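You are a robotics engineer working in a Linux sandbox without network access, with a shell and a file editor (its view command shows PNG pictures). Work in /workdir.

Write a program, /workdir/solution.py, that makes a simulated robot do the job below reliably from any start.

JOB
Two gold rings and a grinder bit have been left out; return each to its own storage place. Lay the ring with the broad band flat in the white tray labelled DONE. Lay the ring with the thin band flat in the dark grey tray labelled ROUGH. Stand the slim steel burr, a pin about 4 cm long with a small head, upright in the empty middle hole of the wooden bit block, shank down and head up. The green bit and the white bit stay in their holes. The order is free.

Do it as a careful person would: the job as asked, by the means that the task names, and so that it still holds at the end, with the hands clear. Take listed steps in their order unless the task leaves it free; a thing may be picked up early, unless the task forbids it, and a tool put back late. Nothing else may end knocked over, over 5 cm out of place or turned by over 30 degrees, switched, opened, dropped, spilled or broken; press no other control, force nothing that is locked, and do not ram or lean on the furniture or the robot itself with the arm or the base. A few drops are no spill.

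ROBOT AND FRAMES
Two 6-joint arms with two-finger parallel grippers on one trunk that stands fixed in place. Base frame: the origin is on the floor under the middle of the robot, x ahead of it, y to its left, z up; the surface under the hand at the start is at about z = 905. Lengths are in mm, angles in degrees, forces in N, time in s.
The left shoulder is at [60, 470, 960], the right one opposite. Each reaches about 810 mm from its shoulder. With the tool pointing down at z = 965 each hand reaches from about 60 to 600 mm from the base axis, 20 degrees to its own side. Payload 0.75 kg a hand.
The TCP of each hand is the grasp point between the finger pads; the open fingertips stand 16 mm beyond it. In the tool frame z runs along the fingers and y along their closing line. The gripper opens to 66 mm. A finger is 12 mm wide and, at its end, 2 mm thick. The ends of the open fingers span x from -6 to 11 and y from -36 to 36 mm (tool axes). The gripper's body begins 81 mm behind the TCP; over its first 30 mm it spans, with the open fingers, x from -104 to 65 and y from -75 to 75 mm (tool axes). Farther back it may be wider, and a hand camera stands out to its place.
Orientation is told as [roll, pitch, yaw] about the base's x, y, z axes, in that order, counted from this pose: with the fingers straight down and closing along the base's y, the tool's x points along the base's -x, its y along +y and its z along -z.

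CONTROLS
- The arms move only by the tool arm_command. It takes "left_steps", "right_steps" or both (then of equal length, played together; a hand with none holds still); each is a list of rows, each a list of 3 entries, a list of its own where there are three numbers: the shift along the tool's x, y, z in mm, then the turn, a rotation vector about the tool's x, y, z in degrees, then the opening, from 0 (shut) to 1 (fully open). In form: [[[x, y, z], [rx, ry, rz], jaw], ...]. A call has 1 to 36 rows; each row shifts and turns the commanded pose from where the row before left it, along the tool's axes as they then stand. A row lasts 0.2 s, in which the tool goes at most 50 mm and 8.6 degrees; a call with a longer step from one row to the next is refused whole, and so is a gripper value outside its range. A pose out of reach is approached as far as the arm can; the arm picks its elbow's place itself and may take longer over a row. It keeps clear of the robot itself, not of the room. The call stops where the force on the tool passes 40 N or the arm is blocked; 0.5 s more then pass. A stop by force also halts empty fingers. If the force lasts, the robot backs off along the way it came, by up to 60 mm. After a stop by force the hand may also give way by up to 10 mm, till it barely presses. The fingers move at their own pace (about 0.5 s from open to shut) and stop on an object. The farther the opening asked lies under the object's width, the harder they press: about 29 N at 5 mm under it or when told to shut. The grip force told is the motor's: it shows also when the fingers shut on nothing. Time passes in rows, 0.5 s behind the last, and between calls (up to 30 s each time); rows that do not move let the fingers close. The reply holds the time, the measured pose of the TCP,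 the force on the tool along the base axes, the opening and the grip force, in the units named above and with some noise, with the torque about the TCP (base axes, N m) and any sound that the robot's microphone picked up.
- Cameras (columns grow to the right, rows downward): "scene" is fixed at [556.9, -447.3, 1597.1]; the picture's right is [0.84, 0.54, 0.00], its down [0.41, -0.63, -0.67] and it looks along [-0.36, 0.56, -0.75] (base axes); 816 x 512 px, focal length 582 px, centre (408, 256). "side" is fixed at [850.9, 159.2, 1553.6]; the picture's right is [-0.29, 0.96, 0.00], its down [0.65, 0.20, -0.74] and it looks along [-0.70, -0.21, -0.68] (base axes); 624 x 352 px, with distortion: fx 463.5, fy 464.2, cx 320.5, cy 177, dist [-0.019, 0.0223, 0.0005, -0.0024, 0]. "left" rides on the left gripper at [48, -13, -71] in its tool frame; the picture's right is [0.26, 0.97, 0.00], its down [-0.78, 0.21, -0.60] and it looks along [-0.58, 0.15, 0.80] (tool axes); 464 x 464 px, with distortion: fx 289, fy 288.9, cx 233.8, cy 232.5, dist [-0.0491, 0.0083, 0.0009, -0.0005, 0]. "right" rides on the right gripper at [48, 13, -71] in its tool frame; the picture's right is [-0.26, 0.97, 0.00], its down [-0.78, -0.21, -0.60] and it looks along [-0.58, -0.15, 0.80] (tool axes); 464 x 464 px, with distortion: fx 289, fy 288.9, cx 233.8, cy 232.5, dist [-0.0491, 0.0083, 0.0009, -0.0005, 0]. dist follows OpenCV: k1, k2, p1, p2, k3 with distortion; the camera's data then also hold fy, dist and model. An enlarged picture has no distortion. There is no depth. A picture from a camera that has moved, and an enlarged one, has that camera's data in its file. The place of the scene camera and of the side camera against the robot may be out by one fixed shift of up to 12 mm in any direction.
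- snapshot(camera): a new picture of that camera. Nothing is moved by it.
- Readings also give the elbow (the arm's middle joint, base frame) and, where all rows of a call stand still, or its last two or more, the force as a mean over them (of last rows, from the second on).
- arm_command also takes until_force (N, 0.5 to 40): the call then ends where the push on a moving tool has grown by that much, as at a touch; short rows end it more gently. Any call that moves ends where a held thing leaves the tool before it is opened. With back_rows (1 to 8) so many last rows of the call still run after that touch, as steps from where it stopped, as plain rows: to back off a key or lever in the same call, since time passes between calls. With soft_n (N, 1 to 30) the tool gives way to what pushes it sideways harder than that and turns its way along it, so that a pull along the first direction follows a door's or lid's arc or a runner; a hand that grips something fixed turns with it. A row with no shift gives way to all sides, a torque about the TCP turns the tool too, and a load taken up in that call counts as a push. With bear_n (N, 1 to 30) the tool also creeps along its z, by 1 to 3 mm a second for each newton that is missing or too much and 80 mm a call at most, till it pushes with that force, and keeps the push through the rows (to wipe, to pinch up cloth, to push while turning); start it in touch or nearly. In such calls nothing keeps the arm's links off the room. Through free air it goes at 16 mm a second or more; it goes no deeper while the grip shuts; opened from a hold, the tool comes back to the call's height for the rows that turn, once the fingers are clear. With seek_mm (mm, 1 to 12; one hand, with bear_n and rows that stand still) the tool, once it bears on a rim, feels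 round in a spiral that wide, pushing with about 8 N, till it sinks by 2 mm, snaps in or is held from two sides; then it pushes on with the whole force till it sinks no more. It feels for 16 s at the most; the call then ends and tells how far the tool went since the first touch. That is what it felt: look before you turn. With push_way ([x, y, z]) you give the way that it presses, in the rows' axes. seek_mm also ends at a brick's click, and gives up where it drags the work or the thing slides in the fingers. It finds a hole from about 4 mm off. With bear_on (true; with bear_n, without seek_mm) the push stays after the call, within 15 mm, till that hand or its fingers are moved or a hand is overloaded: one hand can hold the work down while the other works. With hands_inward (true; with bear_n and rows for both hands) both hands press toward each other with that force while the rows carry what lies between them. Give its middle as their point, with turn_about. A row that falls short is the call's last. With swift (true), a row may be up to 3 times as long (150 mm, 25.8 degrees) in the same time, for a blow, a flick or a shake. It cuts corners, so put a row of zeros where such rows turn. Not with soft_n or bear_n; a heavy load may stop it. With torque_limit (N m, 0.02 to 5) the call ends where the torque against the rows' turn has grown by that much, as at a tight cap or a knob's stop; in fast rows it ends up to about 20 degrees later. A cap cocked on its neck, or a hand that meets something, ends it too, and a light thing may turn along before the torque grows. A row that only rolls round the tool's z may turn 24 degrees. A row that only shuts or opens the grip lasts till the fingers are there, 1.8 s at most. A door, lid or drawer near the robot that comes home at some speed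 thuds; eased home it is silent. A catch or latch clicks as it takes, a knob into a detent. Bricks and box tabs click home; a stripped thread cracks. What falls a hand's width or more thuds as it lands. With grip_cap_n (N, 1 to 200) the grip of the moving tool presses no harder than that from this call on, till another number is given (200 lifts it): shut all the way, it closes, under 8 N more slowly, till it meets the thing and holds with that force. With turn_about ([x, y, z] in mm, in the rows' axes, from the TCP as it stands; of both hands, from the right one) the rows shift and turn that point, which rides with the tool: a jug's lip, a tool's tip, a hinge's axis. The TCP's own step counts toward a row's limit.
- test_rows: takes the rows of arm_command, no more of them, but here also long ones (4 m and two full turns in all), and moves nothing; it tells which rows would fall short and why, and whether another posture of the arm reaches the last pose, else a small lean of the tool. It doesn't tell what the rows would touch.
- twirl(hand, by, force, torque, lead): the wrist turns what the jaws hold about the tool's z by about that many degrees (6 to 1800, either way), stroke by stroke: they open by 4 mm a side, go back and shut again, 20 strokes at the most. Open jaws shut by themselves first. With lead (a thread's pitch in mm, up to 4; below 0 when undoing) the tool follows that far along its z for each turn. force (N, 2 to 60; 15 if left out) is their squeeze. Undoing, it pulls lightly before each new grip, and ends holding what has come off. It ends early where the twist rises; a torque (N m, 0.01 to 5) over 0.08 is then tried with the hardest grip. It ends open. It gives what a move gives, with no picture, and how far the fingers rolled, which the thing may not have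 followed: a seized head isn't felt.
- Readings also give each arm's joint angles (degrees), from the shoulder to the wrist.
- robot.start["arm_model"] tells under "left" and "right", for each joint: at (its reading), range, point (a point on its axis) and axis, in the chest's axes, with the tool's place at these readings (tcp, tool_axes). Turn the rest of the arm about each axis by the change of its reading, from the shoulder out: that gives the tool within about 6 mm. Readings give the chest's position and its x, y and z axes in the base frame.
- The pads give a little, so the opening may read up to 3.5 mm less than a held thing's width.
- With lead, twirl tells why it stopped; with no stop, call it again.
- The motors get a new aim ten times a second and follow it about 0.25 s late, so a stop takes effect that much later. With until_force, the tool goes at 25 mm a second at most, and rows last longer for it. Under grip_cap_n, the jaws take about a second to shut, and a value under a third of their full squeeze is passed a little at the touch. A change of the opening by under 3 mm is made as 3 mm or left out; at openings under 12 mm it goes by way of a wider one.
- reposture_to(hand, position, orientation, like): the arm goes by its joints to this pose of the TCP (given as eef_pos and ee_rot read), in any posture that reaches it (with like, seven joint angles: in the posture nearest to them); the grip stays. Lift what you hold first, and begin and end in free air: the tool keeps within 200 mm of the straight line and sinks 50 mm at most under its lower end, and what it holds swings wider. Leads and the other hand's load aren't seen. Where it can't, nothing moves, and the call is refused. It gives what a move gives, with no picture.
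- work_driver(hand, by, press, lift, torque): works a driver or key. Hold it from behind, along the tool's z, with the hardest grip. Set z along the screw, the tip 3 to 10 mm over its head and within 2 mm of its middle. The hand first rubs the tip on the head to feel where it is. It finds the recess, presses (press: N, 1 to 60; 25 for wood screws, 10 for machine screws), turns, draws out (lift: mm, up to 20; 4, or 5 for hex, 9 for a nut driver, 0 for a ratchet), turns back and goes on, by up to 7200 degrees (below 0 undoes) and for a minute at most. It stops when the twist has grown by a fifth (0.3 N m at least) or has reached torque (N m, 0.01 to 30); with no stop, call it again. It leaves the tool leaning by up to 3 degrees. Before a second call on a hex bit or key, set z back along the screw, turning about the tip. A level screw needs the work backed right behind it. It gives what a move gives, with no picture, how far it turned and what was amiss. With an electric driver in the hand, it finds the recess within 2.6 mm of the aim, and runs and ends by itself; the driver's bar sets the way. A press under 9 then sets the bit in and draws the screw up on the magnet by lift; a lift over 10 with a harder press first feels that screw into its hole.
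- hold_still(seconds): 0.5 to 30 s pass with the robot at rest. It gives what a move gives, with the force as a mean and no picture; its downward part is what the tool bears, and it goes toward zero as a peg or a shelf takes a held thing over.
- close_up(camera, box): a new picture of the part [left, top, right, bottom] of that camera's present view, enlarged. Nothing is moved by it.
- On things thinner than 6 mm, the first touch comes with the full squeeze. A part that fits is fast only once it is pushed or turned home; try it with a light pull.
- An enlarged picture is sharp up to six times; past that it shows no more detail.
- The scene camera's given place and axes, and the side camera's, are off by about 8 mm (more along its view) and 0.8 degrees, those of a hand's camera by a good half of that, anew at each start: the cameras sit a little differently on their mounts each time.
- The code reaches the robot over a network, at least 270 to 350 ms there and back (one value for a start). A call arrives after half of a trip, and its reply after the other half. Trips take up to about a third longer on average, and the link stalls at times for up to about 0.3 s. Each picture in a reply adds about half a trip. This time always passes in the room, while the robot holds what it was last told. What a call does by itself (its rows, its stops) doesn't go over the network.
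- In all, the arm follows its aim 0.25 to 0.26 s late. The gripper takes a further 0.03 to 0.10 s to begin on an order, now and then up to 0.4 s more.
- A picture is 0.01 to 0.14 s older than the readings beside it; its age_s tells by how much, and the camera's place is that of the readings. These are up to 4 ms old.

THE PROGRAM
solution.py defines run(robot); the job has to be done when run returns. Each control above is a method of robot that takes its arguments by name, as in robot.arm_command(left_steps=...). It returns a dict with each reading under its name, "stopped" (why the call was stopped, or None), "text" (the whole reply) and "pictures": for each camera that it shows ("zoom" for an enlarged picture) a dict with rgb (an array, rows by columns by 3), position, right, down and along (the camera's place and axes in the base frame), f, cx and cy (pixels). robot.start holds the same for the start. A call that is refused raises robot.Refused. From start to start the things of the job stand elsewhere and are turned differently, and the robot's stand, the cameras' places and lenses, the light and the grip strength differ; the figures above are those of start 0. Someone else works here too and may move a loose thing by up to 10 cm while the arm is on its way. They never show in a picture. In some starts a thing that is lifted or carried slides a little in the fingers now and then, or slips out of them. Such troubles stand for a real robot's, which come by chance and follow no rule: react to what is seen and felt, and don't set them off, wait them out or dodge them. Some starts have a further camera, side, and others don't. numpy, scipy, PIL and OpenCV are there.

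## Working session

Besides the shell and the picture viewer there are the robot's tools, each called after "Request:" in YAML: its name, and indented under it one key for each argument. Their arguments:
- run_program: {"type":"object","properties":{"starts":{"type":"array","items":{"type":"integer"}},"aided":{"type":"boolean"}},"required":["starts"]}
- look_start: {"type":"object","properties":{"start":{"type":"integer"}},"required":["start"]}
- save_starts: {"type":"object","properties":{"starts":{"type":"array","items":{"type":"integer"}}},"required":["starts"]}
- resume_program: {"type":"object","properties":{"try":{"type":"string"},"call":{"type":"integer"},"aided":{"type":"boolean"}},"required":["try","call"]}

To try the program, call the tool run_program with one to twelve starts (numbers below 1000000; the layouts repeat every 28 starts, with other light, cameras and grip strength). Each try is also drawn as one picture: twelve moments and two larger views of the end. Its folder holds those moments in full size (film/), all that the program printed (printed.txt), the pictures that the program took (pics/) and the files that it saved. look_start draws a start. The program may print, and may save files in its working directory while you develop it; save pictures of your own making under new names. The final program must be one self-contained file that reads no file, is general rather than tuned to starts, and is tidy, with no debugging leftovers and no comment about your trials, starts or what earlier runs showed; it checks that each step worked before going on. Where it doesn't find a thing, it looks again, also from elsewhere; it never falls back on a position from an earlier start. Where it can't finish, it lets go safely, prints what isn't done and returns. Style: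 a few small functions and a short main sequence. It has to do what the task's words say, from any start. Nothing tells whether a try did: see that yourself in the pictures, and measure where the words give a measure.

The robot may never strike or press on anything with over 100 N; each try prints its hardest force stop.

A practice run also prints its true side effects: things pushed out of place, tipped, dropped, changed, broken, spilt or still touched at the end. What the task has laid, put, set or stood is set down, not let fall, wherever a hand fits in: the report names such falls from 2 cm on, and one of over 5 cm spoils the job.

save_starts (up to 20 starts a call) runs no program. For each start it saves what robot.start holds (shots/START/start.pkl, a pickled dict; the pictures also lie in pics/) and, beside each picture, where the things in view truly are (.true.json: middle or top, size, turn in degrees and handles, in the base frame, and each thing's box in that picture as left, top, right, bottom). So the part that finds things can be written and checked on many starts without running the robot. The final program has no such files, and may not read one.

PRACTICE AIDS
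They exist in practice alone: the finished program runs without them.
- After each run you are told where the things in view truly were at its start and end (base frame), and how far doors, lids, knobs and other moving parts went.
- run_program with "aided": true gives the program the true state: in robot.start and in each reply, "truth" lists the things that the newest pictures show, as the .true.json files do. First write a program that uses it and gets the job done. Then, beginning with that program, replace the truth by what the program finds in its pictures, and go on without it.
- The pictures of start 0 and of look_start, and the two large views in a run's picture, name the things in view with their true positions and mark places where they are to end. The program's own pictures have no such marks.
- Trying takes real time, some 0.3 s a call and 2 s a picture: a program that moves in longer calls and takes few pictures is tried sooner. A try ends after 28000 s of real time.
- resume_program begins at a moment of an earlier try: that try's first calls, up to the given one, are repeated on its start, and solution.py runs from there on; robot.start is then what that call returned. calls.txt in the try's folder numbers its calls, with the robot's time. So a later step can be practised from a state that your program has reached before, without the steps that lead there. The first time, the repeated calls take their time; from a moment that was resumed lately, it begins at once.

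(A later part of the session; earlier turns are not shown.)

View /workdir/runs/041_start3010/film.png

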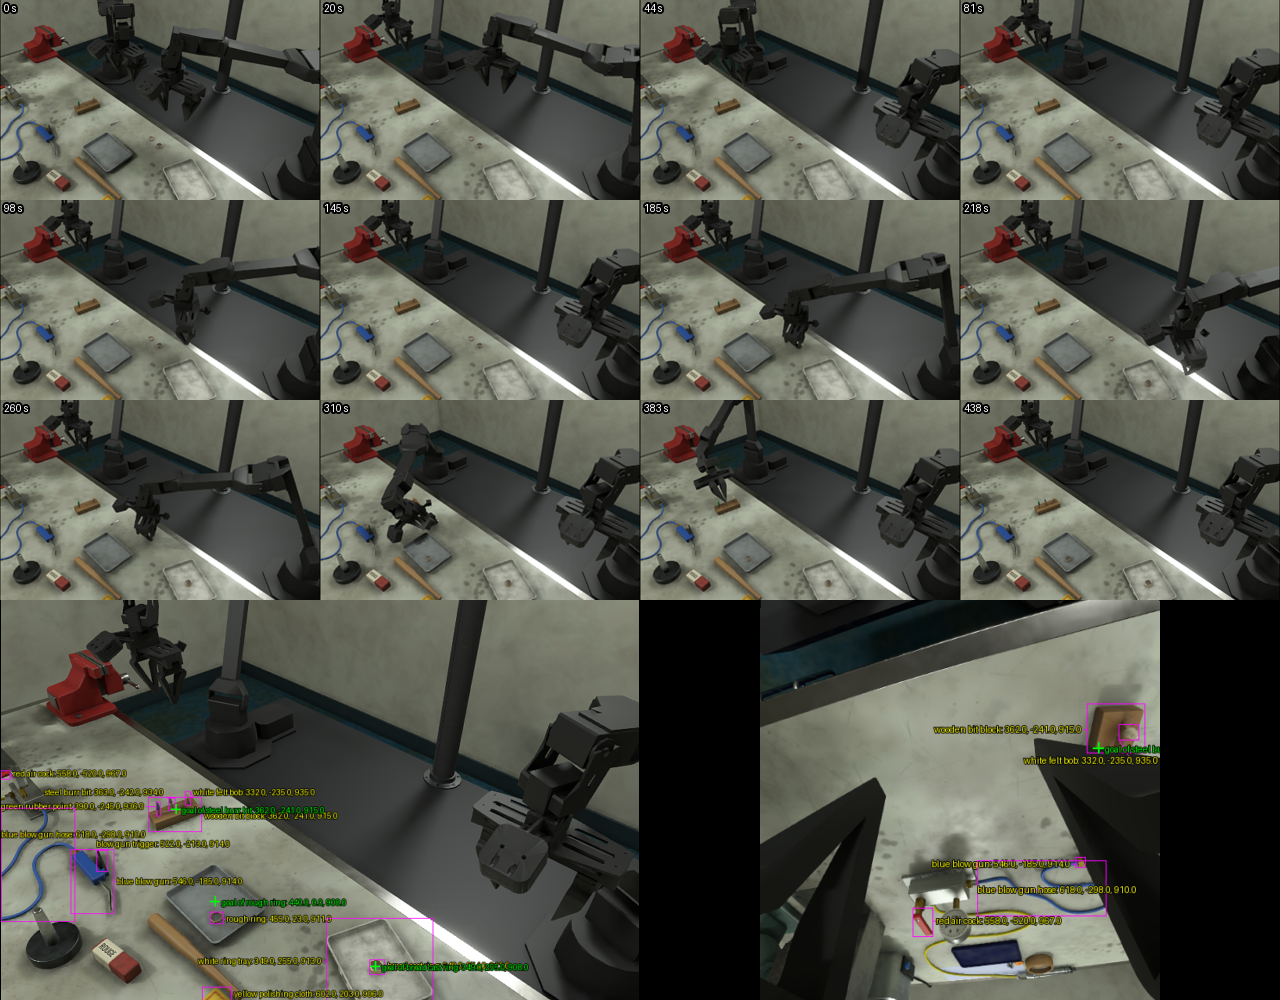

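```bash
cd /workdir && sed -n 420,860p solution.py
```

```text
    grey = plan.log.mean(-1)
    near = np.linalg.norm(plan.points - view.place, axis=-1) < 1.5 * (view.place[2] - BENCH)
    valid = shrink(plan.seen & near & (grey > np.median(grey[plan.seen & near]) - 0.7), 3)
    fine = blur(grey, 1.2) - blur(grey * valid, 7) / (blur(valid, 7) + 1e-3)
    return plan, np.clip(fine, -0.04, 0.04) * valid, valid


def matches(one_texture, other_texture, half=18, reach=22):
    """Pairs of plan points at which two textures show the same patch."""
    (plan, one, valid), (_, other, other_valid) = one_texture, other_texture
    both, edge, pairs = valid & other_valid, half + reach, []
    for i, j in itertools.product(*[range(edge, n - edge, 12) for n in one.shape]):
        patch, around = (np.s_[i - size:i + size, j - size:j + size] for size in (half, edge))
        if both[patch].mean() > 0.85:
            index, score = peak(cv2.matchTemplate(other[around], one[patch], cv2.TM_CCOEFF_NORMED))
            if score > 0.55:
                pairs.append([plan.point([i, j]), plan.point(index - reach + [i, j])])
    return np.array(pairs).reshape(-1, 2, 3)


def calibrate_bias(hand, views):
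    """Find how the hand is turned against its readings: the bench must look alike from all places."""
    textures = [texture(view) for view in views]
    links = [(i, j, matches(textures[i], textures[j])) for i, j in itertools.combinations(range(len(views)), 2)]

    def errors(x):
        bias, height, own = x[:3], x[3], x[4:].reshape(-1, 6)    # each view may be off by a little of its own

        def on_bench(k, points):
            view, rot = views[k], turn(bias + own[k, :3])
            place = view.tcp + rot @ (view.place - view.tcp) + own[k, 3:] + height * UP
            return hit(place, (points - view.place) @ rot.T, BENCH)[:, :2]

        gaps = np.vstack([on_bench(i, pairs[:, 0]) - on_bench(j, pairs[:, 1]) for i, j, pairs in links]).ravel()
        gaps = np.sign(gaps) * np.sqrt(np.log1p((gaps / 0.6) ** 2))
        return np.r_[gaps, bias / 4, height / 8, (own / [0.2, 0.2, 0.2, 0.6, 0.6, 0.6]).ravel()]

    hand.bias = turn(least_squares(errors, np.zeros(4 + 6 * len(views))).x[:3]) @ hand.bias


# ---------------------------------------------------------------- matching shapes

Thing = namedtuple("Thing", "score place heading trait", defaults=[0.0, 0.0])    # trait: a ring's band, a tray's shade


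def best(things):
    return max(things, key=lambda thing: thing.score)


def apart(one, other):
    return np.linalg.norm((one.place - other.place)[:2])


def is_over(place, thing, half):
    """Is the place over an oblong of this half size around the thing's middle?"""
    return bool(np.all(np.abs((place - thing.place) @ turn(thing.heading * UP))[:2] < half))


def stroke(points, weight=1.0):
    """Line segments through some points and their mirror images: rows of start, end and weight."""
    z = np.array(points, float) @ [1, 1j]
    return np.array([[a, b, weight] for line in (z, z.conj()) for a, b in zip(line, line[1:])])


def oblong(x, y, cut):
    return stroke([(x, 0), (x, y - cut), (x - cut, y), (cut - x, y), (-x, y - cut), (-x, 0)])


def spots(reach, step):
    return grid(*[np.arange(-(reach // step), reach // step + 1) * step] * 2)


def slab(half, heading, reach, step):
    return blur(np.all(np.abs(spots(reach, step) @ turn(heading * UP)[:2, :2]) < half, -1), 1)


def edges(plan, sigma, faint):
    """Edge strength (0 to 1) with the doubled direction as its phase."""
    smooth = blur(plan.log, sigma / plan.step)
    square = ((np.gradient(smooth, axis=0) + 1j * np.gradient(smooth, axis=1)) ** 2).mean(-1) / plan.step ** 2
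    return square / (np.abs(square) + faint ** 2) * shrink(plan.seen, int(2 * sigma / plan.step) + 1)


def excess(plan, channel, other):
    """By how much one colour outweighs another more than it does on the bench."""
    ratio = plan.log[..., channel] - plan.log[..., other]
    return (ratio - np.median(ratio[plan.seen] if plan.seen.any() else ratio)) * plan.seen


def greenness(plan):
    return np.minimum(excess(plan, 1, 0), excess(plan, 1, 2))


def correlate(image, kernel):
    return cv2.filter2D(np.float32(image), -1, np.float32(kernel), borderType=cv2.BORDER_CONSTANT)


def follow(field, outline, heading, step):
    """For each point of a plan, how well the edges follow an outline laid there."""
    ends, weights = outline[:, :2] * np.exp(1j * np.radians(heading)) / step, outline[:, 2].real
    radius = int(np.abs(ends).max()) + 2
    kernel = np.zeros((2 * radius + 1,) * 2, complex)
    for (a, b), weight in zip(ends, weights):
        points = np.linspace(a, b, int(2 * abs(b - a)) + 2)
        index = (np.round([points.real, points.imag]) + radius).astype(int)
        np.add.at(kernel, tuple(index), -weight * (b - a) ** 2 / abs(b - a) / len(points))
    kernel /= np.abs(ends[:, 1] - ends[:, 0]) @ np.maximum(weights, 0)
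    return correlate(field.real, kernel.real) + correlate(field.imag, kernel.imag)


def likeness(image, shape, window, faint):
    """For each point of an image, its correlation with a shape laid there; contrast under `faint` counts less."""
    window = window / window.sum()
    shape = shape - (shape * window).sum()
    spread = np.abs(correlate(image ** 2, window) - correlate(image, window) ** 2)
    return correlate(image, shape * window) / np.sqrt((shape ** 2 * window).sum() * (spread + faint ** 2))


def summits(plan, scores, within, headings=(0,), count=1):
    """The best few places near a plan's middle, out of one score map for each heading."""
    things, near = [], np.all(np.abs(plan.points - plan.middle)[..., :2] < within, -1)
    for _ in range(count):
        index, score = peak(np.where(near, scores, -1))
        things.append(Thing(score, plan.point(index[1:]), np.interp(index[0], range(len(headings)), headings)))
        near &= np.linalg.norm(plan.points - things[-1].place, axis=-1) > 40
    return things


# ---------------------------------------------------------------- seeing the things

BLOCK_TOP, BIT_MIDDLE, TRAY_FLOOR = 20.0, 43.0, 3.0
TRAY_RIM, BLOCK_EDGE = oblong(69, 49, 6), oblong(45, 20, 1)
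HOLE = np.vstack([stroke([1.75 * way(angle)[:2] for angle in np.linspace(0, 100, 9)])]    # the near rim
                 + [stroke([(1.2, y), (-0.5, y)], 0.3) for y in (0.3, 0.9)])              # the shaded far wall
HEAD = np.array([(6.8, 1.5), (8.8, 2.6), (11.5, 3.0), (15, 2.3), (19, 0.4)])
BURR = np.vstack([stroke(HEAD, 1.3), stroke([(-19, 1.5), (6.8, 1.5)]), stroke([(-19, 0), (-19, 1.3)], 4)]
                 + [stroke(HEAD * [1, k], 0.3) for k in (0.25, 0.5, 0.75)]                # the flutes
                 + [stroke([(21 * end, y), (30 * end, y)], -0.5) for end in (-1, 1) for y in (0.7, 1.5)])
TAPER = np.vstack([stroke([(12 + end * x, y), (12 + end * (x - 1), y + 1)])
                   for end in (-1, 1) for x in range(1, 7) for y in (0.3, 1.3, 2.3)])
SHANK_END = np.vstack([stroke([(-4, 1.5), (-0.3, 1.5)]), stroke([(-0.1, 1.3), (0.35, 0.5), (0.35, 0)], 2),
                       stroke([(1.2, 1.5), (4, 1.5)], -1)])
HEAD_FLANKS = np.split(stroke([(-7, 2.0), (-4, 2.8), (-0.5, 3.0), (3, 2.5), (6, 1.4)]), 2)


def trays_in(view, around, within):
    plan, headings = Plan(view, at_height(around, 15), within + 110, 2.0), range(-3, 184, 3)
    field, calm = edges(plan, 1.6, 0.015), 1 - blur(np.abs(edges(plan, 2.0, 0.05)), 20)
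    trays = summits(plan, [follow(field, TRAY_RIM, h, plan.step) * calm for h in headings], within, headings, 2)
    light = plan.log.mean(-1) + 5 * excess(plan, 0, 2)      # the grey tray is darker and bluer than the white one

    def shade(tray):
        out = np.max(np.abs((plan.points - tray.place) @ turn(tray.heading * UP))[..., :2] - [70, 50], -1)
        return np.median(light[plan.seen & (out < -20)]) - np.median(light[plan.seen & (out > 10) & (out < 70)])

    return [tray._replace(trait=shade(tray)) for tray in trays if tray.score > 0.4]


def blocks_in(view, around, within):
    """A wooden oblong under the green bit, heading toward that bit."""
    plan = Plan(view, at_height(around, BIT_MIDDLE), within + 50, 1.0)
    green = summits(plan, [blur(greenness(plan), 1.5)], within + 35)[0]
    plan, headings = Plan(view, at_height(green.place, BLOCK_TOP), 130, 1.5), range(-4, 185, 4)
    wood, field = np.clip(excess(plan, 0, 1) / 0.25, 0, 1), edges(plan, 1.3, 0.02)
    scores = [likeness(wood, slab((46, 22), h, 90, plan.step), slab((75, 50), h, 90, plan.step), 0.1)
              * follow(field, BLOCK_EDGE, h, plan.step) for h in headings]
    block = summits(plan, scores, 42, headings)[0]
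    heading = block.heading + 180 * ((green.place - block.place) @ way(block.heading) < 0)
    return [block._replace(heading=heading)] if green.score > 0.2 and block.score > 0.25 else []


def rings_in(view, around, within):
    plan = Plan(view, at_height(around, 2.5), within + 20, 0.8)
    radius = np.linalg.norm(spots(17, plan.step), axis=-1)
    scores = likeness(blur(excess(plan, 0, 2), 1), blur(np.abs(radius - 8.7) < 1.5, 1), radius < 17, 0.02)
    return [ring for ring in summits(plan, [scores], within, count=3) if ring.score > 0.45]


def rods_in(view, around, within):
    """Short thin things that have no colour, as the burr."""
    plan, headings = Plan(view, at_height(around, 2), within + 35, 1.0), range(-10, 191, 10)
    grey = np.uint8(plan.log.mean(-1) * 45)
    mark = np.minimum(cv2.absdiff(grey, cv2.medianBlur(grey, 15)) / 45, 0.25) * shrink(plan.seen, 2)
    plain = 1 - np.clip(blur(np.abs(excess(plan, 0, 2)), 3) - 0.1, 0, 0.5)
    scores = [plain * likeness(mark, slab((19, 2), h, 35, plan.step), slab((32, 8), h, 35, plan.step), 0.01)
              for h in headings]
    return [rod for rod in summits(plan, scores, within, headings, 4) if rod.score > 0.55]


def ring_at(view, around, within):
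    """Match the gold shape that a flat ring has from this side, for bands of various heights."""
    plan, bands = Plan(view, around, within + 18, 0.25), np.arange(3.0, 7.1, 0.5)
    slant, flat = (around - view.place)[:2] / (view.place - around)[2], spots(18, plan.step)
    hoops = {z: np.abs(np.linalg.norm(flat - z * slant, axis=-1) - 9.2) < 0.7 for z in np.arange(0.25, 7, 0.25)}
    shapes = [np.any([hoop for z, hoop in hoops.items() if z < band], 0) for band in bands]
    gold = -np.expm1(-excess(plan, 0, 2)) * plan.rgb[..., 0]
    gold, *shapes = (np.dstack(np.gradient(blur(image, 2))) for image in [gold] + shapes)
    scores = [np.pad(cv2.matchTemplate(gold, shape, cv2.TM_CCORR_NORMED), len(flat) // 2) for shape in shapes]
    score, place, band, _ = summits(plan, scores, within, bands)[0]
    return Thing(score, place, trait=band)


def ring_in(view, guess, within):
    """The best match at any distance, as the camera's height over the ring is known only roughly."""
    ray = best(ring_at(view, guess.place + z * UP, within) for z in (-12, 3, 18)).place - view.place
    return best(ring_at(view, hit(view.place, ray, BENCH + z), 6) for z in range(-24, 34, 3))


def burr_marks(field, heading, step):
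    """Rims and hems fit the burr's outline too, but its head tapers both ways and the surface around it is bare."""
    frame = slab((29, 11), heading, 31, step) - slab((24, 7), heading, 31, step)
    taper = np.minimum(follow(field, TAPER, heading, step), 0.17)
    return 1.5 * taper - 0.7 * correlate(np.abs(field), frame / frame.sum())


def burr_in(view, guess, within, turns=range(-15, 16, 3), step=0.25, strict=False):
    """Match the outline of the lying burr, heading toward its head."""
    plan, headings = Plan(view, guess.place + 2.4 * UP, within + 29, step), guess.heading + np.array(turns)
    field = edges(plan, step, 0.1)
    scores = [follow(field, BURR, h, step) + (burr_marks(field, h, step) if strict else 0) for h in headings]
    burr = summits(plan, scores, within, headings)[0]
    return burr._replace(place=burr.place - 2.4 * UP)


def burrs_in(view, guess, within):
    """Look for the burr in any heading."""
    rod = burr_in(view, guess, within, range(0, 360, 6), 0.35, strict=True)
    burr = best(burr_in(view, rod._replace(heading=rod.heading + flip), 8, strict=True) for flip in (0, 180))
    return [burr] if burr.score > 0.61 else []


def middle_hole(view, block):
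    """Roughly where the block's middle hole is seen, going by the green bit beside it."""
    beside = 30 * way(block.heading) + (BIT_MIDDLE - BLOCK_TOP) * UP
    green = at_height(block.place, BLOCK_TOP) + beside
    plan = facing(view, green, UP, 60, 0.5)
    bit = slab((8, 3), 0, 14, plan.step)
    index, score = peak(correlate(np.clip(greenness(plan), 0, 0.4), bit - bit.mean()) / bit.sum())
    if score < 0.1:
        raise Trouble("the green bit is not in sight")
    ray = unit(plan.point(index) - view.place)
    return view.place + ray * ((green - view.place) @ ray) - beside


def hole_in(view, around, within):
    plan = Plan(view, around, within + 3, 0.1)
    scores = follow(edges(plan, 0.15, 0.12), HOLE, heading_of(view.place - around), plan.step)
    return summits(plan, [scores], within)[0]


def hole_by_size(view, hole, heading):
    """Slide the hole along its line of sight till the block's shape has the size that it has in the picture."""
    corners = np.array(list(itertools.product((-44.2, 44.2), (-19.5, 19.5), (-BLOCK_TOP, 0))))
    red, ray = np.log((view.rgb[..., 0] + 8.0) / (view.rgb[..., 1] + 8.0)), unit(hole - view.place)
    wood = (np.clip((red - np.percentile(red[view.free > 0], 25)) / 0.25, 0, 1) - 0.5) * view.free

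    def overlap(option):
        farther, turned = option
        return (view.cover(hole + farther * ray + corners @ turn((heading + turned) * UP).T) * wood).sum()

    return hole + ray * max(itertools.product(range(-45, 46), range(-12, 13, 3)), key=overlap)[0]


def shank_end_in(view, end, shank, within):
    """Where the held burr's shank ends, from the fingertips in tool axes."""
    plan = facing(view, view.tcp + view.tool @ (TIP + end), view.tool @ shank, np.add(within, 5))
    index, score = peak(follow(edges(plan, 0.12, 0.2), SHANK_END, 0, plan.step)[50:-50, 50:-50])
    return Thing(score, view.tool.T @ (plan.point(index + 50) - view.tcp) - TIP)


def head_above(view, hole):
    """How well the burr's grey head shows, by both its flanks, where it is when the burr stands in this hole."""
    plan = facing(view, hole + 24 * UP, UP, (16, 13), 0.15)
    field = edges(plan, 0.25, 0.1)
    scores = [np.min([follow(field, flank, 0, plan.step / size) for flank in HEAD_FLANKS], 0) for size in (0.9, 1, 1.1)]
    grey = np.abs(blur(plan.log[..., 0] - plan.log[..., 2], 10)) < 0.35
    return (np.max(scores, 0) * grey)[60:-60, 30:-30].max()


# ---------------------------------------------------------------- planning

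HIGH, LOW = 70.0, 35.0               # fingertip heights that clear everything, and all but the bits
SLANT = -38.0                        # lean of the grasp from which the burr can be turned upright
OPENINGS = {"ring": 34.0, "burr": 22.0}
WIDTHS = {"ring": (14.0, 22.0), "burr": (0.7, 3.5)}         # the opening reads between these in a good grip
BOXES = {"tray": [(68, 0, 2, 50, 16), (-68, 0, 2, 50, 16), (0, 48, 70, 2, 16), (0, -48, 70, 2, 16)],
         "block": [(0, 0, 45, 20, 20), (30, 0, 5, 5, 52), (-30, 0, 5, 5, 52)],
         "ring": [(0, 0, 10, 10, 6)], "burr": [(0, 0, 19, 3, 6)]}        # middle, half size and top of each part
BODY = np.array([(x, y, -91) for x in (-33, 0, 37) for y in np.linspace(-78, 78, 14)]    # the gripper's underside
                + [(x, y, z) for y in np.linspace(-31, 31, 6) for x, z in
                   ((64, -87), (50, -87), (-55, -105), (-75, -112), (-95, -118), (-104, -134), (-112, -150))])


def kind(name):
    return name.split()[-1]


def room(poses, opening, things):
    """The least gap between the hand and these things."""
    fingers = [finger(opening, side).reshape(4, 4, 3) for side in (-1, 1)]
    body = np.vstack([BODY] + [np.linspace(f[k], f[k + 1], 6).reshape(-1, 3) for f in fingers for k in range(3)])
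    points, gaps = np.vstack([pose[:3] + body @ tool_axes(*pose[3:]).T for pose in poses]), [100.0]
    for name, thing in things.items():
        local = (points - at_height(thing.place, 0)) @ turn(thing.heading * UP)
        for x, y, half_x, half_y, top in BOXES[kind(name)]:
            gaps.append(np.max(np.c_[np.abs(local[:, :2] - [x, y]) - [half_x, half_y], local[:, 2] - top], 1).min())
    return min(gaps)


def choices(hand, options, opening, things, least, over=HIGH):
    """Of some (cost, pose) options, those that leave the least gap asked for and are in reach, the best first."""
    rated = [(cost, room([goal], opening, things), goal) for cost, goal in options]
    for _, gap, goal in sorted(rated, key=lambda r: r[0] + 3 * max(0.0, least + 12 - r[1])):
        if gap > least and hand.reaches(lifted(goal, over), goal):
            yield goal


def first(goals, purpose):
    goal = next(goals, None)
    if goal is None:
        raise Trouble(f"no way was found to {purpose}")
    return goal


def outward(hand, point):
    return heading_of(point - hand.shoulder)


def grasp_pose(point, heading, lean, height=0.0):
    """The pose in which the fingers' lowest part is at this point, or so much higher."""
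    height += point[2] - BENCH + TIP_HALF * abs(np.sin(np.radians(lean)))
    return pose_at(point + way(heading) * np.clip(lean / 8.5, -4.5, 4.5), height, heading, lean)


def grasps(hand, point, headings, leans):
    """Options for a grasp; an upright hand that faces away from its shoulder costs least."""
    ahead = outward(hand, point)
    return [(abs(lean) + abs(wrap(heading - ahead)) / 15, grasp_pose(point, ahead + wrap(heading - ahead), lean))
            for heading in headings for lean in leans]


def rise(hand, height=HIGH):
    if hand.tip[2] < BENCH + height - 5:
        above = lifted(hand.pose, height)
        if len(hand.route([above])) < 2:
            above[:3] -= 40 * way(outward(hand, hand.tip))
        hand.move(above, 10.0)


def travel(hand, goal, height=HIGH, pace=30.0):
    """Up to a safe height, across, and down to the goal; there the arm comes to rest, so that pictures are true."""
    rise(hand, height)
    hand.move(lifted(goal, height), pace)
    if goal[2] < BENCH + height:
        hand.move(goal, 10.0)
    hand.settle()


# ---------------------------------------------------------------- finding

SURVEY = np.array([(200, 270, 0), (350, 330, 0), (350, 130, 0), (200, 70, 0), (300, 75, -40)])    # x, y, heading
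EDGE = 210.0                         # the bench begins here or farther ahead
AROUND = sorted(itertools.product((0, 58, -58), (0, 58, -58), [0]), key=np.linalg.norm)           # steps of a search
FINDERS = {"tray": trays_in, "block": blocks_in, "ring": rings_in, "burr": rods_in}
TRAY_OF = {"broad ring": "white tray", "thin ring": "grey tray"}
PAIRS = ("white tray", "grey tray"), ("broad ring", "thin ring")        # the first has the greater trait


def look_at(hand, name, guess):
    """Bring the camera near to where a thing is thought to be; gives what is seen there of its kind."""
    short, height = (55, 120) if kind(name) == "tray" else (90, HIGH)
    ahead, far = outward(hand, guess.place), np.linalg.norm((guess.place - hand.shoulder)[:2])
    rise(hand)
    hand.jaw = FULL_OPEN
    travel(hand, pose_at(hand.shoulder + min(far - short, 520) * way(ahead), height, ahead))
    if kind(name) == "tray":
        return trays_in(hand.view_of(hand.shoot()), guess.place, 100)
    if kind(name) == "ring":
        ring = ring_in(hand.close_up(guess.place, 45), guess, 30)
        return [ring] if ring.score > 0.55 else []
    if name == "burr":
        return burrs_in(hand.close_up(guess.place, 55), guess, 30)
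    view = hand.close_up(at_height(guess.place, 25), 75)
    return [b._replace(trait=head_above(view, middle_hole(view, b))) for b in blocks_in(view, guess.place, 30)]


class Cell:
    """The two hands, of which one works at a time, and what is known of the things."""

    def __init__(self, robot):
        self.hands, self.active = [Hand(robot, "left"), Hand(robot, "right")], None
        self.held, self.held_from = None, None
        self.things, self.seen_by = {}, {}
        self.surveys, self.views, self.old_leads = 0, [], []

    def park(self, but=None):
        for hand in self.hands:
            if hand is not but and self.active in (None, hand):
                travel(hand, pose_at([260, 380 * hand.side], 170, 0))

    def take(self, hand):
        """Park the other hand and let this one work."""
        self.park(but=hand)
        self.active, hand.offset = hand, np.zeros(3)
        return hand

    def others(self, name):
        return {other: thing for other, thing in self.things.items() if other != name}

    def nearest_hand(self, *places):
        return min(self.hands, key=lambda hand: max(np.linalg.norm(place - hand.shoulder) for place in places))

    def place_of(self, name):
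        return (self.things.get(name) or self.find(name)).place

    def survey(self):
        """Photograph the bench with both hands, each time from other places; the first time, calibrate them."""
        self.views, aside = [], 25 * way(137 * self.surveys) * (self.surveys > 0)
        for hand in self.hands:
            rise(self.take(hand))
            hand.jaw, pictures = FULL_OPEN, []
            for x, y, heading in SURVEY * [1, hand.side, hand.side] + aside:
                travel(hand, pose_at([x, y], 170, heading))
                pictures.append(hand.shoot())
            if self.surveys == 0:
                calibrate_mount(hand, [hand.view_of(picture) for picture in pictures])
                calibrate_bias(hand, [hand.view_of(picture) for picture in pictures[:4]])
            self.views += [hand.view_of(picture) for picture in pictures]
        self.surveys += 1

    def is_new(self, name, thing):
        """Is this something else than the other known things of its kind?"""
        size = 80 if kind(name) == "tray" else 30
        return all(apart(thing, other) > size for key, other in self.others(name).items() if kind(key) == kind(name))

    def leads(self, name):
        """The likeliest few places of a thing, going by the last survey; those that came up before count less."""
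        def promise(thing):
            return thing.score - 0.08 * sum(key == name and apart(thing, old) < 30 for key, old in self.old_leads)

        found, leads, half = [], [], 200.0 if name == "burr" else 160.0      # a dropped burr may roll far back
```

```bash
cd /workdir && sed -n 860,1240p solution.py
```

```text
        found, leads, half = [], [], 200.0 if name == "burr" else 160.0      # a dropped burr may roll far back
        for view in self.views:
            found += FINDERS[kind(name)](view, [EDGE + half, view.place[1]], np.array([half, 230]))
        for thing in sorted(found, key=promise, reverse=True):
            if len(leads) < 4 and self.is_new(name, thing) and all(apart(thing, lead) > 30 for lead in leads):
                leads.append(thing._replace(place=at_height(thing.place, 0)))
        self.old_leads += [(name, lead) for lead in leads]
        return leads

    def guesses(self, name):
        """Where to look for a thing: where it was last and around there, then where new surveys lead."""
        if name in self.things:
            last = self.things.pop(name)
            places = [at_height(last.place + step, 0) for step in AROUND]
            yield from (last._replace(place=place) for place in places if place[0] > EDGE - 20)
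        else:
            yield from self.leads(name)
        for _ in range(2):
            self.survey()
            yield from self.leads(name)

    def footing(self, name, place):
        """Where a thing seen at this place rests: on the bench, but the burr may have fallen on the block."""
        on_top = hit(self.active.eye, place - self.active.eye, BENCH + BLOCK_TOP)
        fallen = name == "burr" and "block" in self.things and is_over(on_top, self.things["block"], (45, 20))
        return on_top if fallen else at_height(place, 0)

    def find(self, name, hand=None):
        """See a thing afresh and from near by, looking for it elsewhere if it has gone."""
        for guess in self.guesses(name):
            for thing in look_at(self.take(hand or self.nearest_hand(guess.place)), name, guess):
                if self.is_new(name, thing):
                    self.things[name] = thing._replace(place=self.footing(name, thing.place))
                    self.seen_by[name] = self.active
                    self.tell_apart()
                    return self.things[name]
        raise Trouble(f"the {name} is nowhere to be seen")

    def tell_apart(self):
        """Of a pair, the traits tell which is which."""
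        for one, other in PAIRS:
            if {one, other} <= self.things.keys() and self.things[one].trait < self.things[other].trait:
                for known in (self.things, self.seen_by):
                    known[one], known[other] = known[other], known[one]
                raise Trouble(f"what was taken for the {one} is the {other}")

    def find_with_neighbours(self, name, hand=None):
        """The hands place things a little differently, so what stands close must be seen by the same one."""
        thing, hand = self.find(name, hand), self.active
        for other, neighbour in self.others(name).items():
            if kind(other) in ("tray", "block") and apart(thing, neighbour) < 130 and self.seen_by[other] is not hand:
                self.find(other, hand)
        return thing

    def sight(self, hand, name, within):
        """Measure a ring or the burr again from the pose of the grasp."""
        match, size, least = (burr_in, 22, 0.44) if name == "burr" else (ring_in, 14, 0.55)
        guess = self.things[name]
        view = hand.close_up(guess.place, within + size)
        thing = match(view, guess, within)
        if thing.score < least:
            raise Trouble(f"the {name} is not lying where it was")
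        place = hit(view.place, thing.place - view.place, guess.place[2])
        self.things[name] = thing._replace(place=place, trait=guess.trait)
        return self.things[name]


# ---------------------------------------------------------------- handling

def rest(hand, level):
    hand.touch(level)
    hand.ease()
    if not -18 < hand.tip[2] - level < 15:
        raise Trouble(f"the {hand.name} hand does not find the surface where it should be")


def straddle(cell, hand, name, goal):
    """Rest the open fingers on both sides of a thing, correcting by sight; gives the pose of the grasp."""
    turned, lean = goal[3] - cell.things[name].heading, goal[4]
    thing, beyond = cell.sight(hand, name, 25.0), np.zeros(3)
    hand.grip(OPENINGS[kind(name)])
    for height in [14.0] + [6.0] * 6:
        hand.move(grasp_pose(thing.place + beyond, thing.heading + turned, lean, height), 6.0)
        rest(hand, goal[2])
        hand.offset = hand.offset + (goal[2] - hand.tip[2]) * UP
        thing = cell.sight(hand, name, 10.0)
        goal = grasp_pose(thing.place, thing.heading + turned, lean)
        miss = goal[:3] - hand.tip
        along, across, _ = np.abs(miss @ turn(goal[3] * UP))
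        if along < (1.2 if lean == SLANT else 2.0) and across < 3.0:
            return goal
        beyond += 0.4 * np.clip(miss, -3, 3)     # make up for what friction keeps back
        hand.nod(hand.tip[2] + 6.0)
    raise Trouble(f"the fingers do not settle beside the {name}")


def let_go(cell, hand, place, opening):
    name, cell.held = cell.held, None
    cell.things[name] = cell.things[name]._replace(place=at_height(place, 0))
    hand.grip(opening)


def pick(cell, hand, name, goal):
    """Grip a thing. It counts as held as soon as the fingers begin to close, in case the arm is stopped then."""
    travel(cell.take(hand), lifted(goal, HIGH))
    cell.held_from = straddle(cell, hand, name, goal)
    cell.held = name
    hand.grip(0.0)
    least, most = WIDTHS[kind(name)]
    if not least < hand.opening < most:
        let_go(cell, hand, hand.tip, OPENINGS[kind(name)])
        raise Trouble(f"the {name} was not gripped")


def put_down(cell, hand, goal):
    """Carry the held thing to the goal, low unless something is in the way; lower it till it rests, and let go."""
    steps = between([lifted(hand.pose, LOW), lifted(goal, LOW)], 15.0, 15.0)
    height = LOW if room(steps, hand.opening, cell.others(cell.held)) > 10 else HIGH
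    travel(hand, lifted(goal, goal[2] - BENCH + 17.0), height, 15.0)
    rest(hand, goal[2])
    let_go(cell, hand, hand.tip, OPENINGS[kind(cell.held)] - 4.0)
    hand.move(lifted(hand.pose, LOW), 10.0)


def free_hand(cell, hand):
    """Put back what is still held or, failing that, lower it where the hand is; then let go."""
    with suppress(Trouble):
        if cell.held and hand.holding:
            travel(hand, lifted(cell.held_from, HIGH), pace=15.0)
            put_down(cell, hand, cell.held_from)
    with suppress(Trouble):
        if cell.held and hand.holding:
            hand.touch(BENCH)
    with suppress(Trouble):
        if cell.held:
            let_go(cell, hand, hand.tip, OPENINGS[kind(cell.held)])


# ---------------------------------------------------------------- the rings

def lies_in(cell, ring, tray):
    return {ring, tray} <= cell.things.keys() and is_over(cell.things[ring].place, cell.things[tray], (60, 40))


def tray_pose(cell, hand, ring):
    """Where the hand sets the ring down: as near its tray's middle and as upright as it can."""
    tray, options = cell.things[TRAY_OF[ring]], []
    for x, y, lean in itertools.product((-32, -16, 0, 16, 32), (-12, 0, 12), (0.0, 12.0, 24.0, 36.0)):
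        spot = tray.place + turn(tray.heading * UP) @ [x, y, 0]
        options.append((np.hypot(x, y) / 3 + lean, grasp_pose(spot, outward(hand, spot), lean, TRAY_FLOOR)))
    return first(choices(hand, options, OPENINGS["ring"], cell.others(ring), 3.0), f"reach into the {TRAY_OF[ring]}")


def bring_ring(cell, ring):
    """Carry a ring to its tray; true if it is seen lying there already."""
    tray = TRAY_OF[ring]
    hand = cell.nearest_hand(cell.place_of(ring), cell.place_of(tray))
    cell.find(tray, hand)
    cell.find_with_neighbours(ring, hand)
    if lies_in(cell, ring, tray):
        return True
    goal = tray_pose(cell, cell.take(hand), ring)
    options = grasps(hand, cell.things[ring].place, range(0, 360, 15), (0.0, 12.0, 24.0))
    grasp = first(choices(hand, options, OPENINGS["ring"], cell.others(ring), -3.0), f"grasp the {ring}")
    pick(cell, hand, ring, grasp)
    put_down(cell, hand, goal)
    return False


def lay_ring(cell, ring):
    """Bring a ring a step nearer to lying alone in its tray; true once it is seen there."""
    for stray in TRAY_OF.keys() - {ring}:
        if lies_in(cell, stray, TRAY_OF[ring]):
            bring_ring(cell, stray)
    return bring_ring(cell, ring)


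# ---------------------------------------------------------------- the burr

def slanted_grasp(cell, burr, least):
    """The right hand's grasp from which a burr can be turned upright, or None."""
    options = grasps(cell.hands[1], burr.place, [burr.heading], [SLANT])
    return next(choices(cell.hands[1], options, OPENINGS["burr"], cell.others("burr"), least), None)


def handy_lies(cell):
    """Ways for the burr to lie in which it can be taken at a slant even if it rolls a little, the nearest first."""
    burr, right = cell.things["burr"], cell.hands[1]
    lies = [Thing(0, at_height((x, y), 0), heading)
            for x, y, heading in itertools.product(range(320, 421, 20), range(-380, 1, 20), range(0, 360, 20))]
    for lie in sorted(lies, key=lambda lie: apart(lie, burr) + abs(wrap(lie.heading - burr.heading))):
        rolled = [Thing(0, lie.place + 15 * way(outward(right, lie.place)), lie.heading + off) for off in (0, -15, 15)]
        clear = room([pose_at(lie.place, 0, lie.heading + 90)], 40.0, cell.others("burr")) > 15
        if clear and all(slanted_grasp(cell, other, 15.0) is not None for other in rolled):
            yield lie


def reposition_burr(cell, hand):
    """Lay the burr where the right hand has the reach and the room to take it at a slant."""
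    burr, others = cell.things["burr"], cell.others("burr")
    options = grasps(hand, burr.place, [burr.heading, burr.heading + 180], (0.0, 12.0, -12.0, 24.0, -24.0))
    grasp = first(choices(hand, options, OPENINGS["burr"], others, -3.0), "grasp the burr")
    ways = (grasps(hand, lie.place, [lie.heading + grasp[3] - burr.heading], [grasp[4]]) for lie in handy_lies(cell))
    goals = (goal for options in ways for goal in choices(hand, options, OPENINGS["burr"], others, 10.0))
    goal = first(goals, "lay the burr within reach")
    pick(cell, hand, "burr", grasp)
    put_down(cell, hand, goal)


class Pin:
    """The held burr: its shank's direction and end, from the fingertips in tool axes."""

    def __init__(self, hand, burr):
        self.hand, between_pads = hand, [1, 0, 1]
        self.shank = unit(hand.axes.T @ -(way(burr.heading) + 0.05 * UP) * between_pads)
        self.end = hand.axes.T @ (burr.place + 1.5 * UP - 19 * way(burr.heading) - hand.tip) * between_pads
        self.lean = np.degrees(np.arctan2(self.shank[0], self.shank[2])) + 2.0

    @property
    def point(self):
        return self.hand.tip + self.hand.axes @ self.end

    @property
    def corners(self):
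        flank = np.cross(self.shank, [0, 1, 0])
        return np.array([self.end + along * self.shank + x * flank + [0, y, 0]
                         for along in (0.4, -20) for x in (-1.5, 1.5) for y in (-2, 2)])

    def measure(self, within, view=None):
        found = shank_end_in(view or self.hand.close_up(self.point, 13.0), self.end, self.shank, within)
        if found.score < 0.45:
            raise Trouble("the burr's shank is not where it should be")
        self.end = found.place

    def end_shows(self):
        return shank_end_in(self.hand.close_up(self.point, 12.0), self.end, self.shank, (1.2, 2.5)).score > 0.6

    def pose(self, point, heading):
        """The hand's pose in which the burr is upright with its end at this point."""
        return np.r_[point - tool_axes(heading, self.lean) @ self.end, heading, self.lean]

    def level(self, z):
        """The fingertips' level when the end is at this one."""
        return z + self.hand.tip[2] - self.point[2]

    def landing(self, z):
        """Where the end comes down when the shoulder alone moves."""
        return hit(self.point, np.cross(self.hand.shoulder_motion[3:], self.point - self.hand.shoulder), z)


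def see_hole(hand, pin, around, within):
    """Find the hole, and measure the shank's end anew if it is in the same picture; gives the view as well."""
    view = hand.close_up(around, within + 5)
    if np.linalg.norm(pin.point - around) < within:
        pin.measure((1.5, 1.5), view)
    view.hide(pin.corners)
    hole = hole_in(view, around, within)
    if hole.score < 0.42:
        raise Trouble("the block's empty hole is not in sight")
    return hole.place, view


def gauge_hole(hand, pin, block, heading):
    """Sight the hole, tell its distance by the block's size, then feel the block's top beside it."""
    vantage = 45 * UP - 25 * way(heading)        # clear of the bits, and far enough back to have the hole in view
    travel(hand, pin.pose(at_height(block.place, BLOCK_TOP) + vantage, heading), HIGH + 5, 12.0)
    hole = middle_hole(hand.close_up(at_height(block.place, 35), 85), block)
    for away in (vantage, 20 * UP):
        hand.move(pin.pose(hole + away, heading), 12.0)
        hole, _ = see_hole(hand, pin, hole, 16.0)
    hole = hole_by_size(hand.view_of(hand.shoot()), hole, block.heading)
    pin.measure((6.0, 2.0))
    hand.move(pin.pose(hole + 6 * way(heading + 90) + 10 * UP, heading), 5.0)
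    hand.touch(pin.level(hole[2]), 1.5, 6.0)
    if pin.point[2] < hole[2] - 6.0:
        raise Trouble("the burr does not find the block's top")
    hole[2] = pin.point[2]
    hand.nod(pin.level(hole[2] + 8.0))
    return see_hole(hand, pin, hole, 18.0)[0]


def line_up(hand, pin, hole, aside):
    """Bring the shank's end by sight to where it will come down in the hole; gives the hole as last seen."""
    for _ in range(10):
        if pin.point[2] < hole[2] + 3.5:
            hand.nod(pin.level(hole[2] + 6.0))
        hole, view = see_hole(hand, pin, hole, 9.0)
        miss = pin.landing(hole[2]) - hole - aside
        if np.linalg.norm(miss) < 0.4:
            break
        hand.shift((hole[2] + 6.0 - pin.point[2]) * UP - miss, 3.0)
    return hole, view


def slip_in(hand, pin, hole, heading):
    """Line the shank up over the hole and lower it, again and again till it is felt and seen to go in."""
    start, across, tops = hole, pin.end[1], []
    for beyond in (0.0, 0.0, 0.6, -0.6, 0.0, 1.2, -1.2, 0.3, -0.3):
        hole, view = line_up(hand, pin, hole, beyond * way(heading))
        if np.linalg.norm(hole - start) > 15 or abs(pin.end[1] - across) > 0.6:
            raise Trouble("the block or the burr is being pushed askew")
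        hand.touch(pin.level(hole[2]), 1.5, 5.0)
        if not pin.end_shows() and pin.point[2] < hole[2] - 3.5:
            return hole
        tops.append(pin.point[2])
        hole = hit(view.place, hole - view.place, np.mean(tops[-3:]))
    raise Trouble("the burr does not go into the hole")


def heading_at_block(cell, hand, pin):
    """The hand comes from a long side of the block, between the bits, and best askew to its own arm."""
    block, options = cell.things["block"], []
    hole, ahead = at_height(block.place, BLOCK_TOP), outward(hand, block.place)
    for side, off in itertools.product((-90, 90), range(-35, 36, 5)):
        askew = wrap(block.heading + side + off - ahead)
        options.append((abs(off) / 2 + max(0, 45 - abs(askew)) / 2 + abs(askew) / 30, pin.pose(hole, ahead + askew)))
    return first(choices(hand, options, 13.0, cell.others("burr"), 1.0, HIGH + 15), "reach the hole")[3]


def insert_burr(cell, hand, grasp):
    pick(cell, hand, "burr", grasp)
    pin, block = Pin(hand, cell.things["burr"]), cell.things["block"]
    hand.move(lifted(hand.pose, 25.0), 8.0)
    pin.measure((7.0, 4.0))
    hand.offset = np.zeros(3)
    heading = heading_at_block(cell, hand, pin)
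    hole = slip_in(hand, pin, gauge_hole(hand, pin, block, heading), heading)
    let_go(cell, hand, hole, 13.0)
    hand.shift(5 * UP - 18 * way(heading), 5.0)


def stand_burr(cell):
    """Bring the burr a step nearer to standing in the block; true once it is seen there."""
    right = cell.hands[1]
    block = cell.find("block", right)
    if block.trait > 0.45 and apart(block, cell.things.get("burr", block)) < 40:
        return True
    burr, hand = cell.find_with_neighbours("burr"), cell.seen_by["burr"]
    grasp = slanted_grasp(cell, burr, 5.0) if hand is right else None
    if grasp is None:
        reposition_burr(cell, hand)
    else:
        insert_burr(cell, right, grasp)
    return False


# ---------------------------------------------------------------- the job

GOALS = {"the broad ring lying in the white tray": lambda cell: lay_ring(cell, "broad ring"),
         "the thin ring lying in the grey tray": lambda cell: lay_ring(cell, "thin ring"),
         "the burr standing in the block": stand_burr}


def attempt(cell, step, *arguments):
    """Take a step and give its result; if it does not work out, say why and free the hand."""
    try:
        return step(cell, *arguments)
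    except Trouble as trouble:
        print(f"Note: {trouble}.")
        free_hand(cell, cell.active)
        return None


def achieve(cell, goal):
    return any(attempt(cell, GOALS[goal]) for _ in range(6))


def run(robot):
    cell = Cell(robot)
    for name in (*TRAY_OF.values(), *TRAY_OF, "block", "burr"):
        attempt(cell, Cell.find, name)
    for goal in GOALS:
        achieve(cell, goal)
    undone = [goal for goal in GOALS if not achieve(cell, goal)]    # a last look at each, mending what has not held
    attempt(cell, Cell.park)
    for goal in undone:
        print(f"Not done: {goal}.")
```

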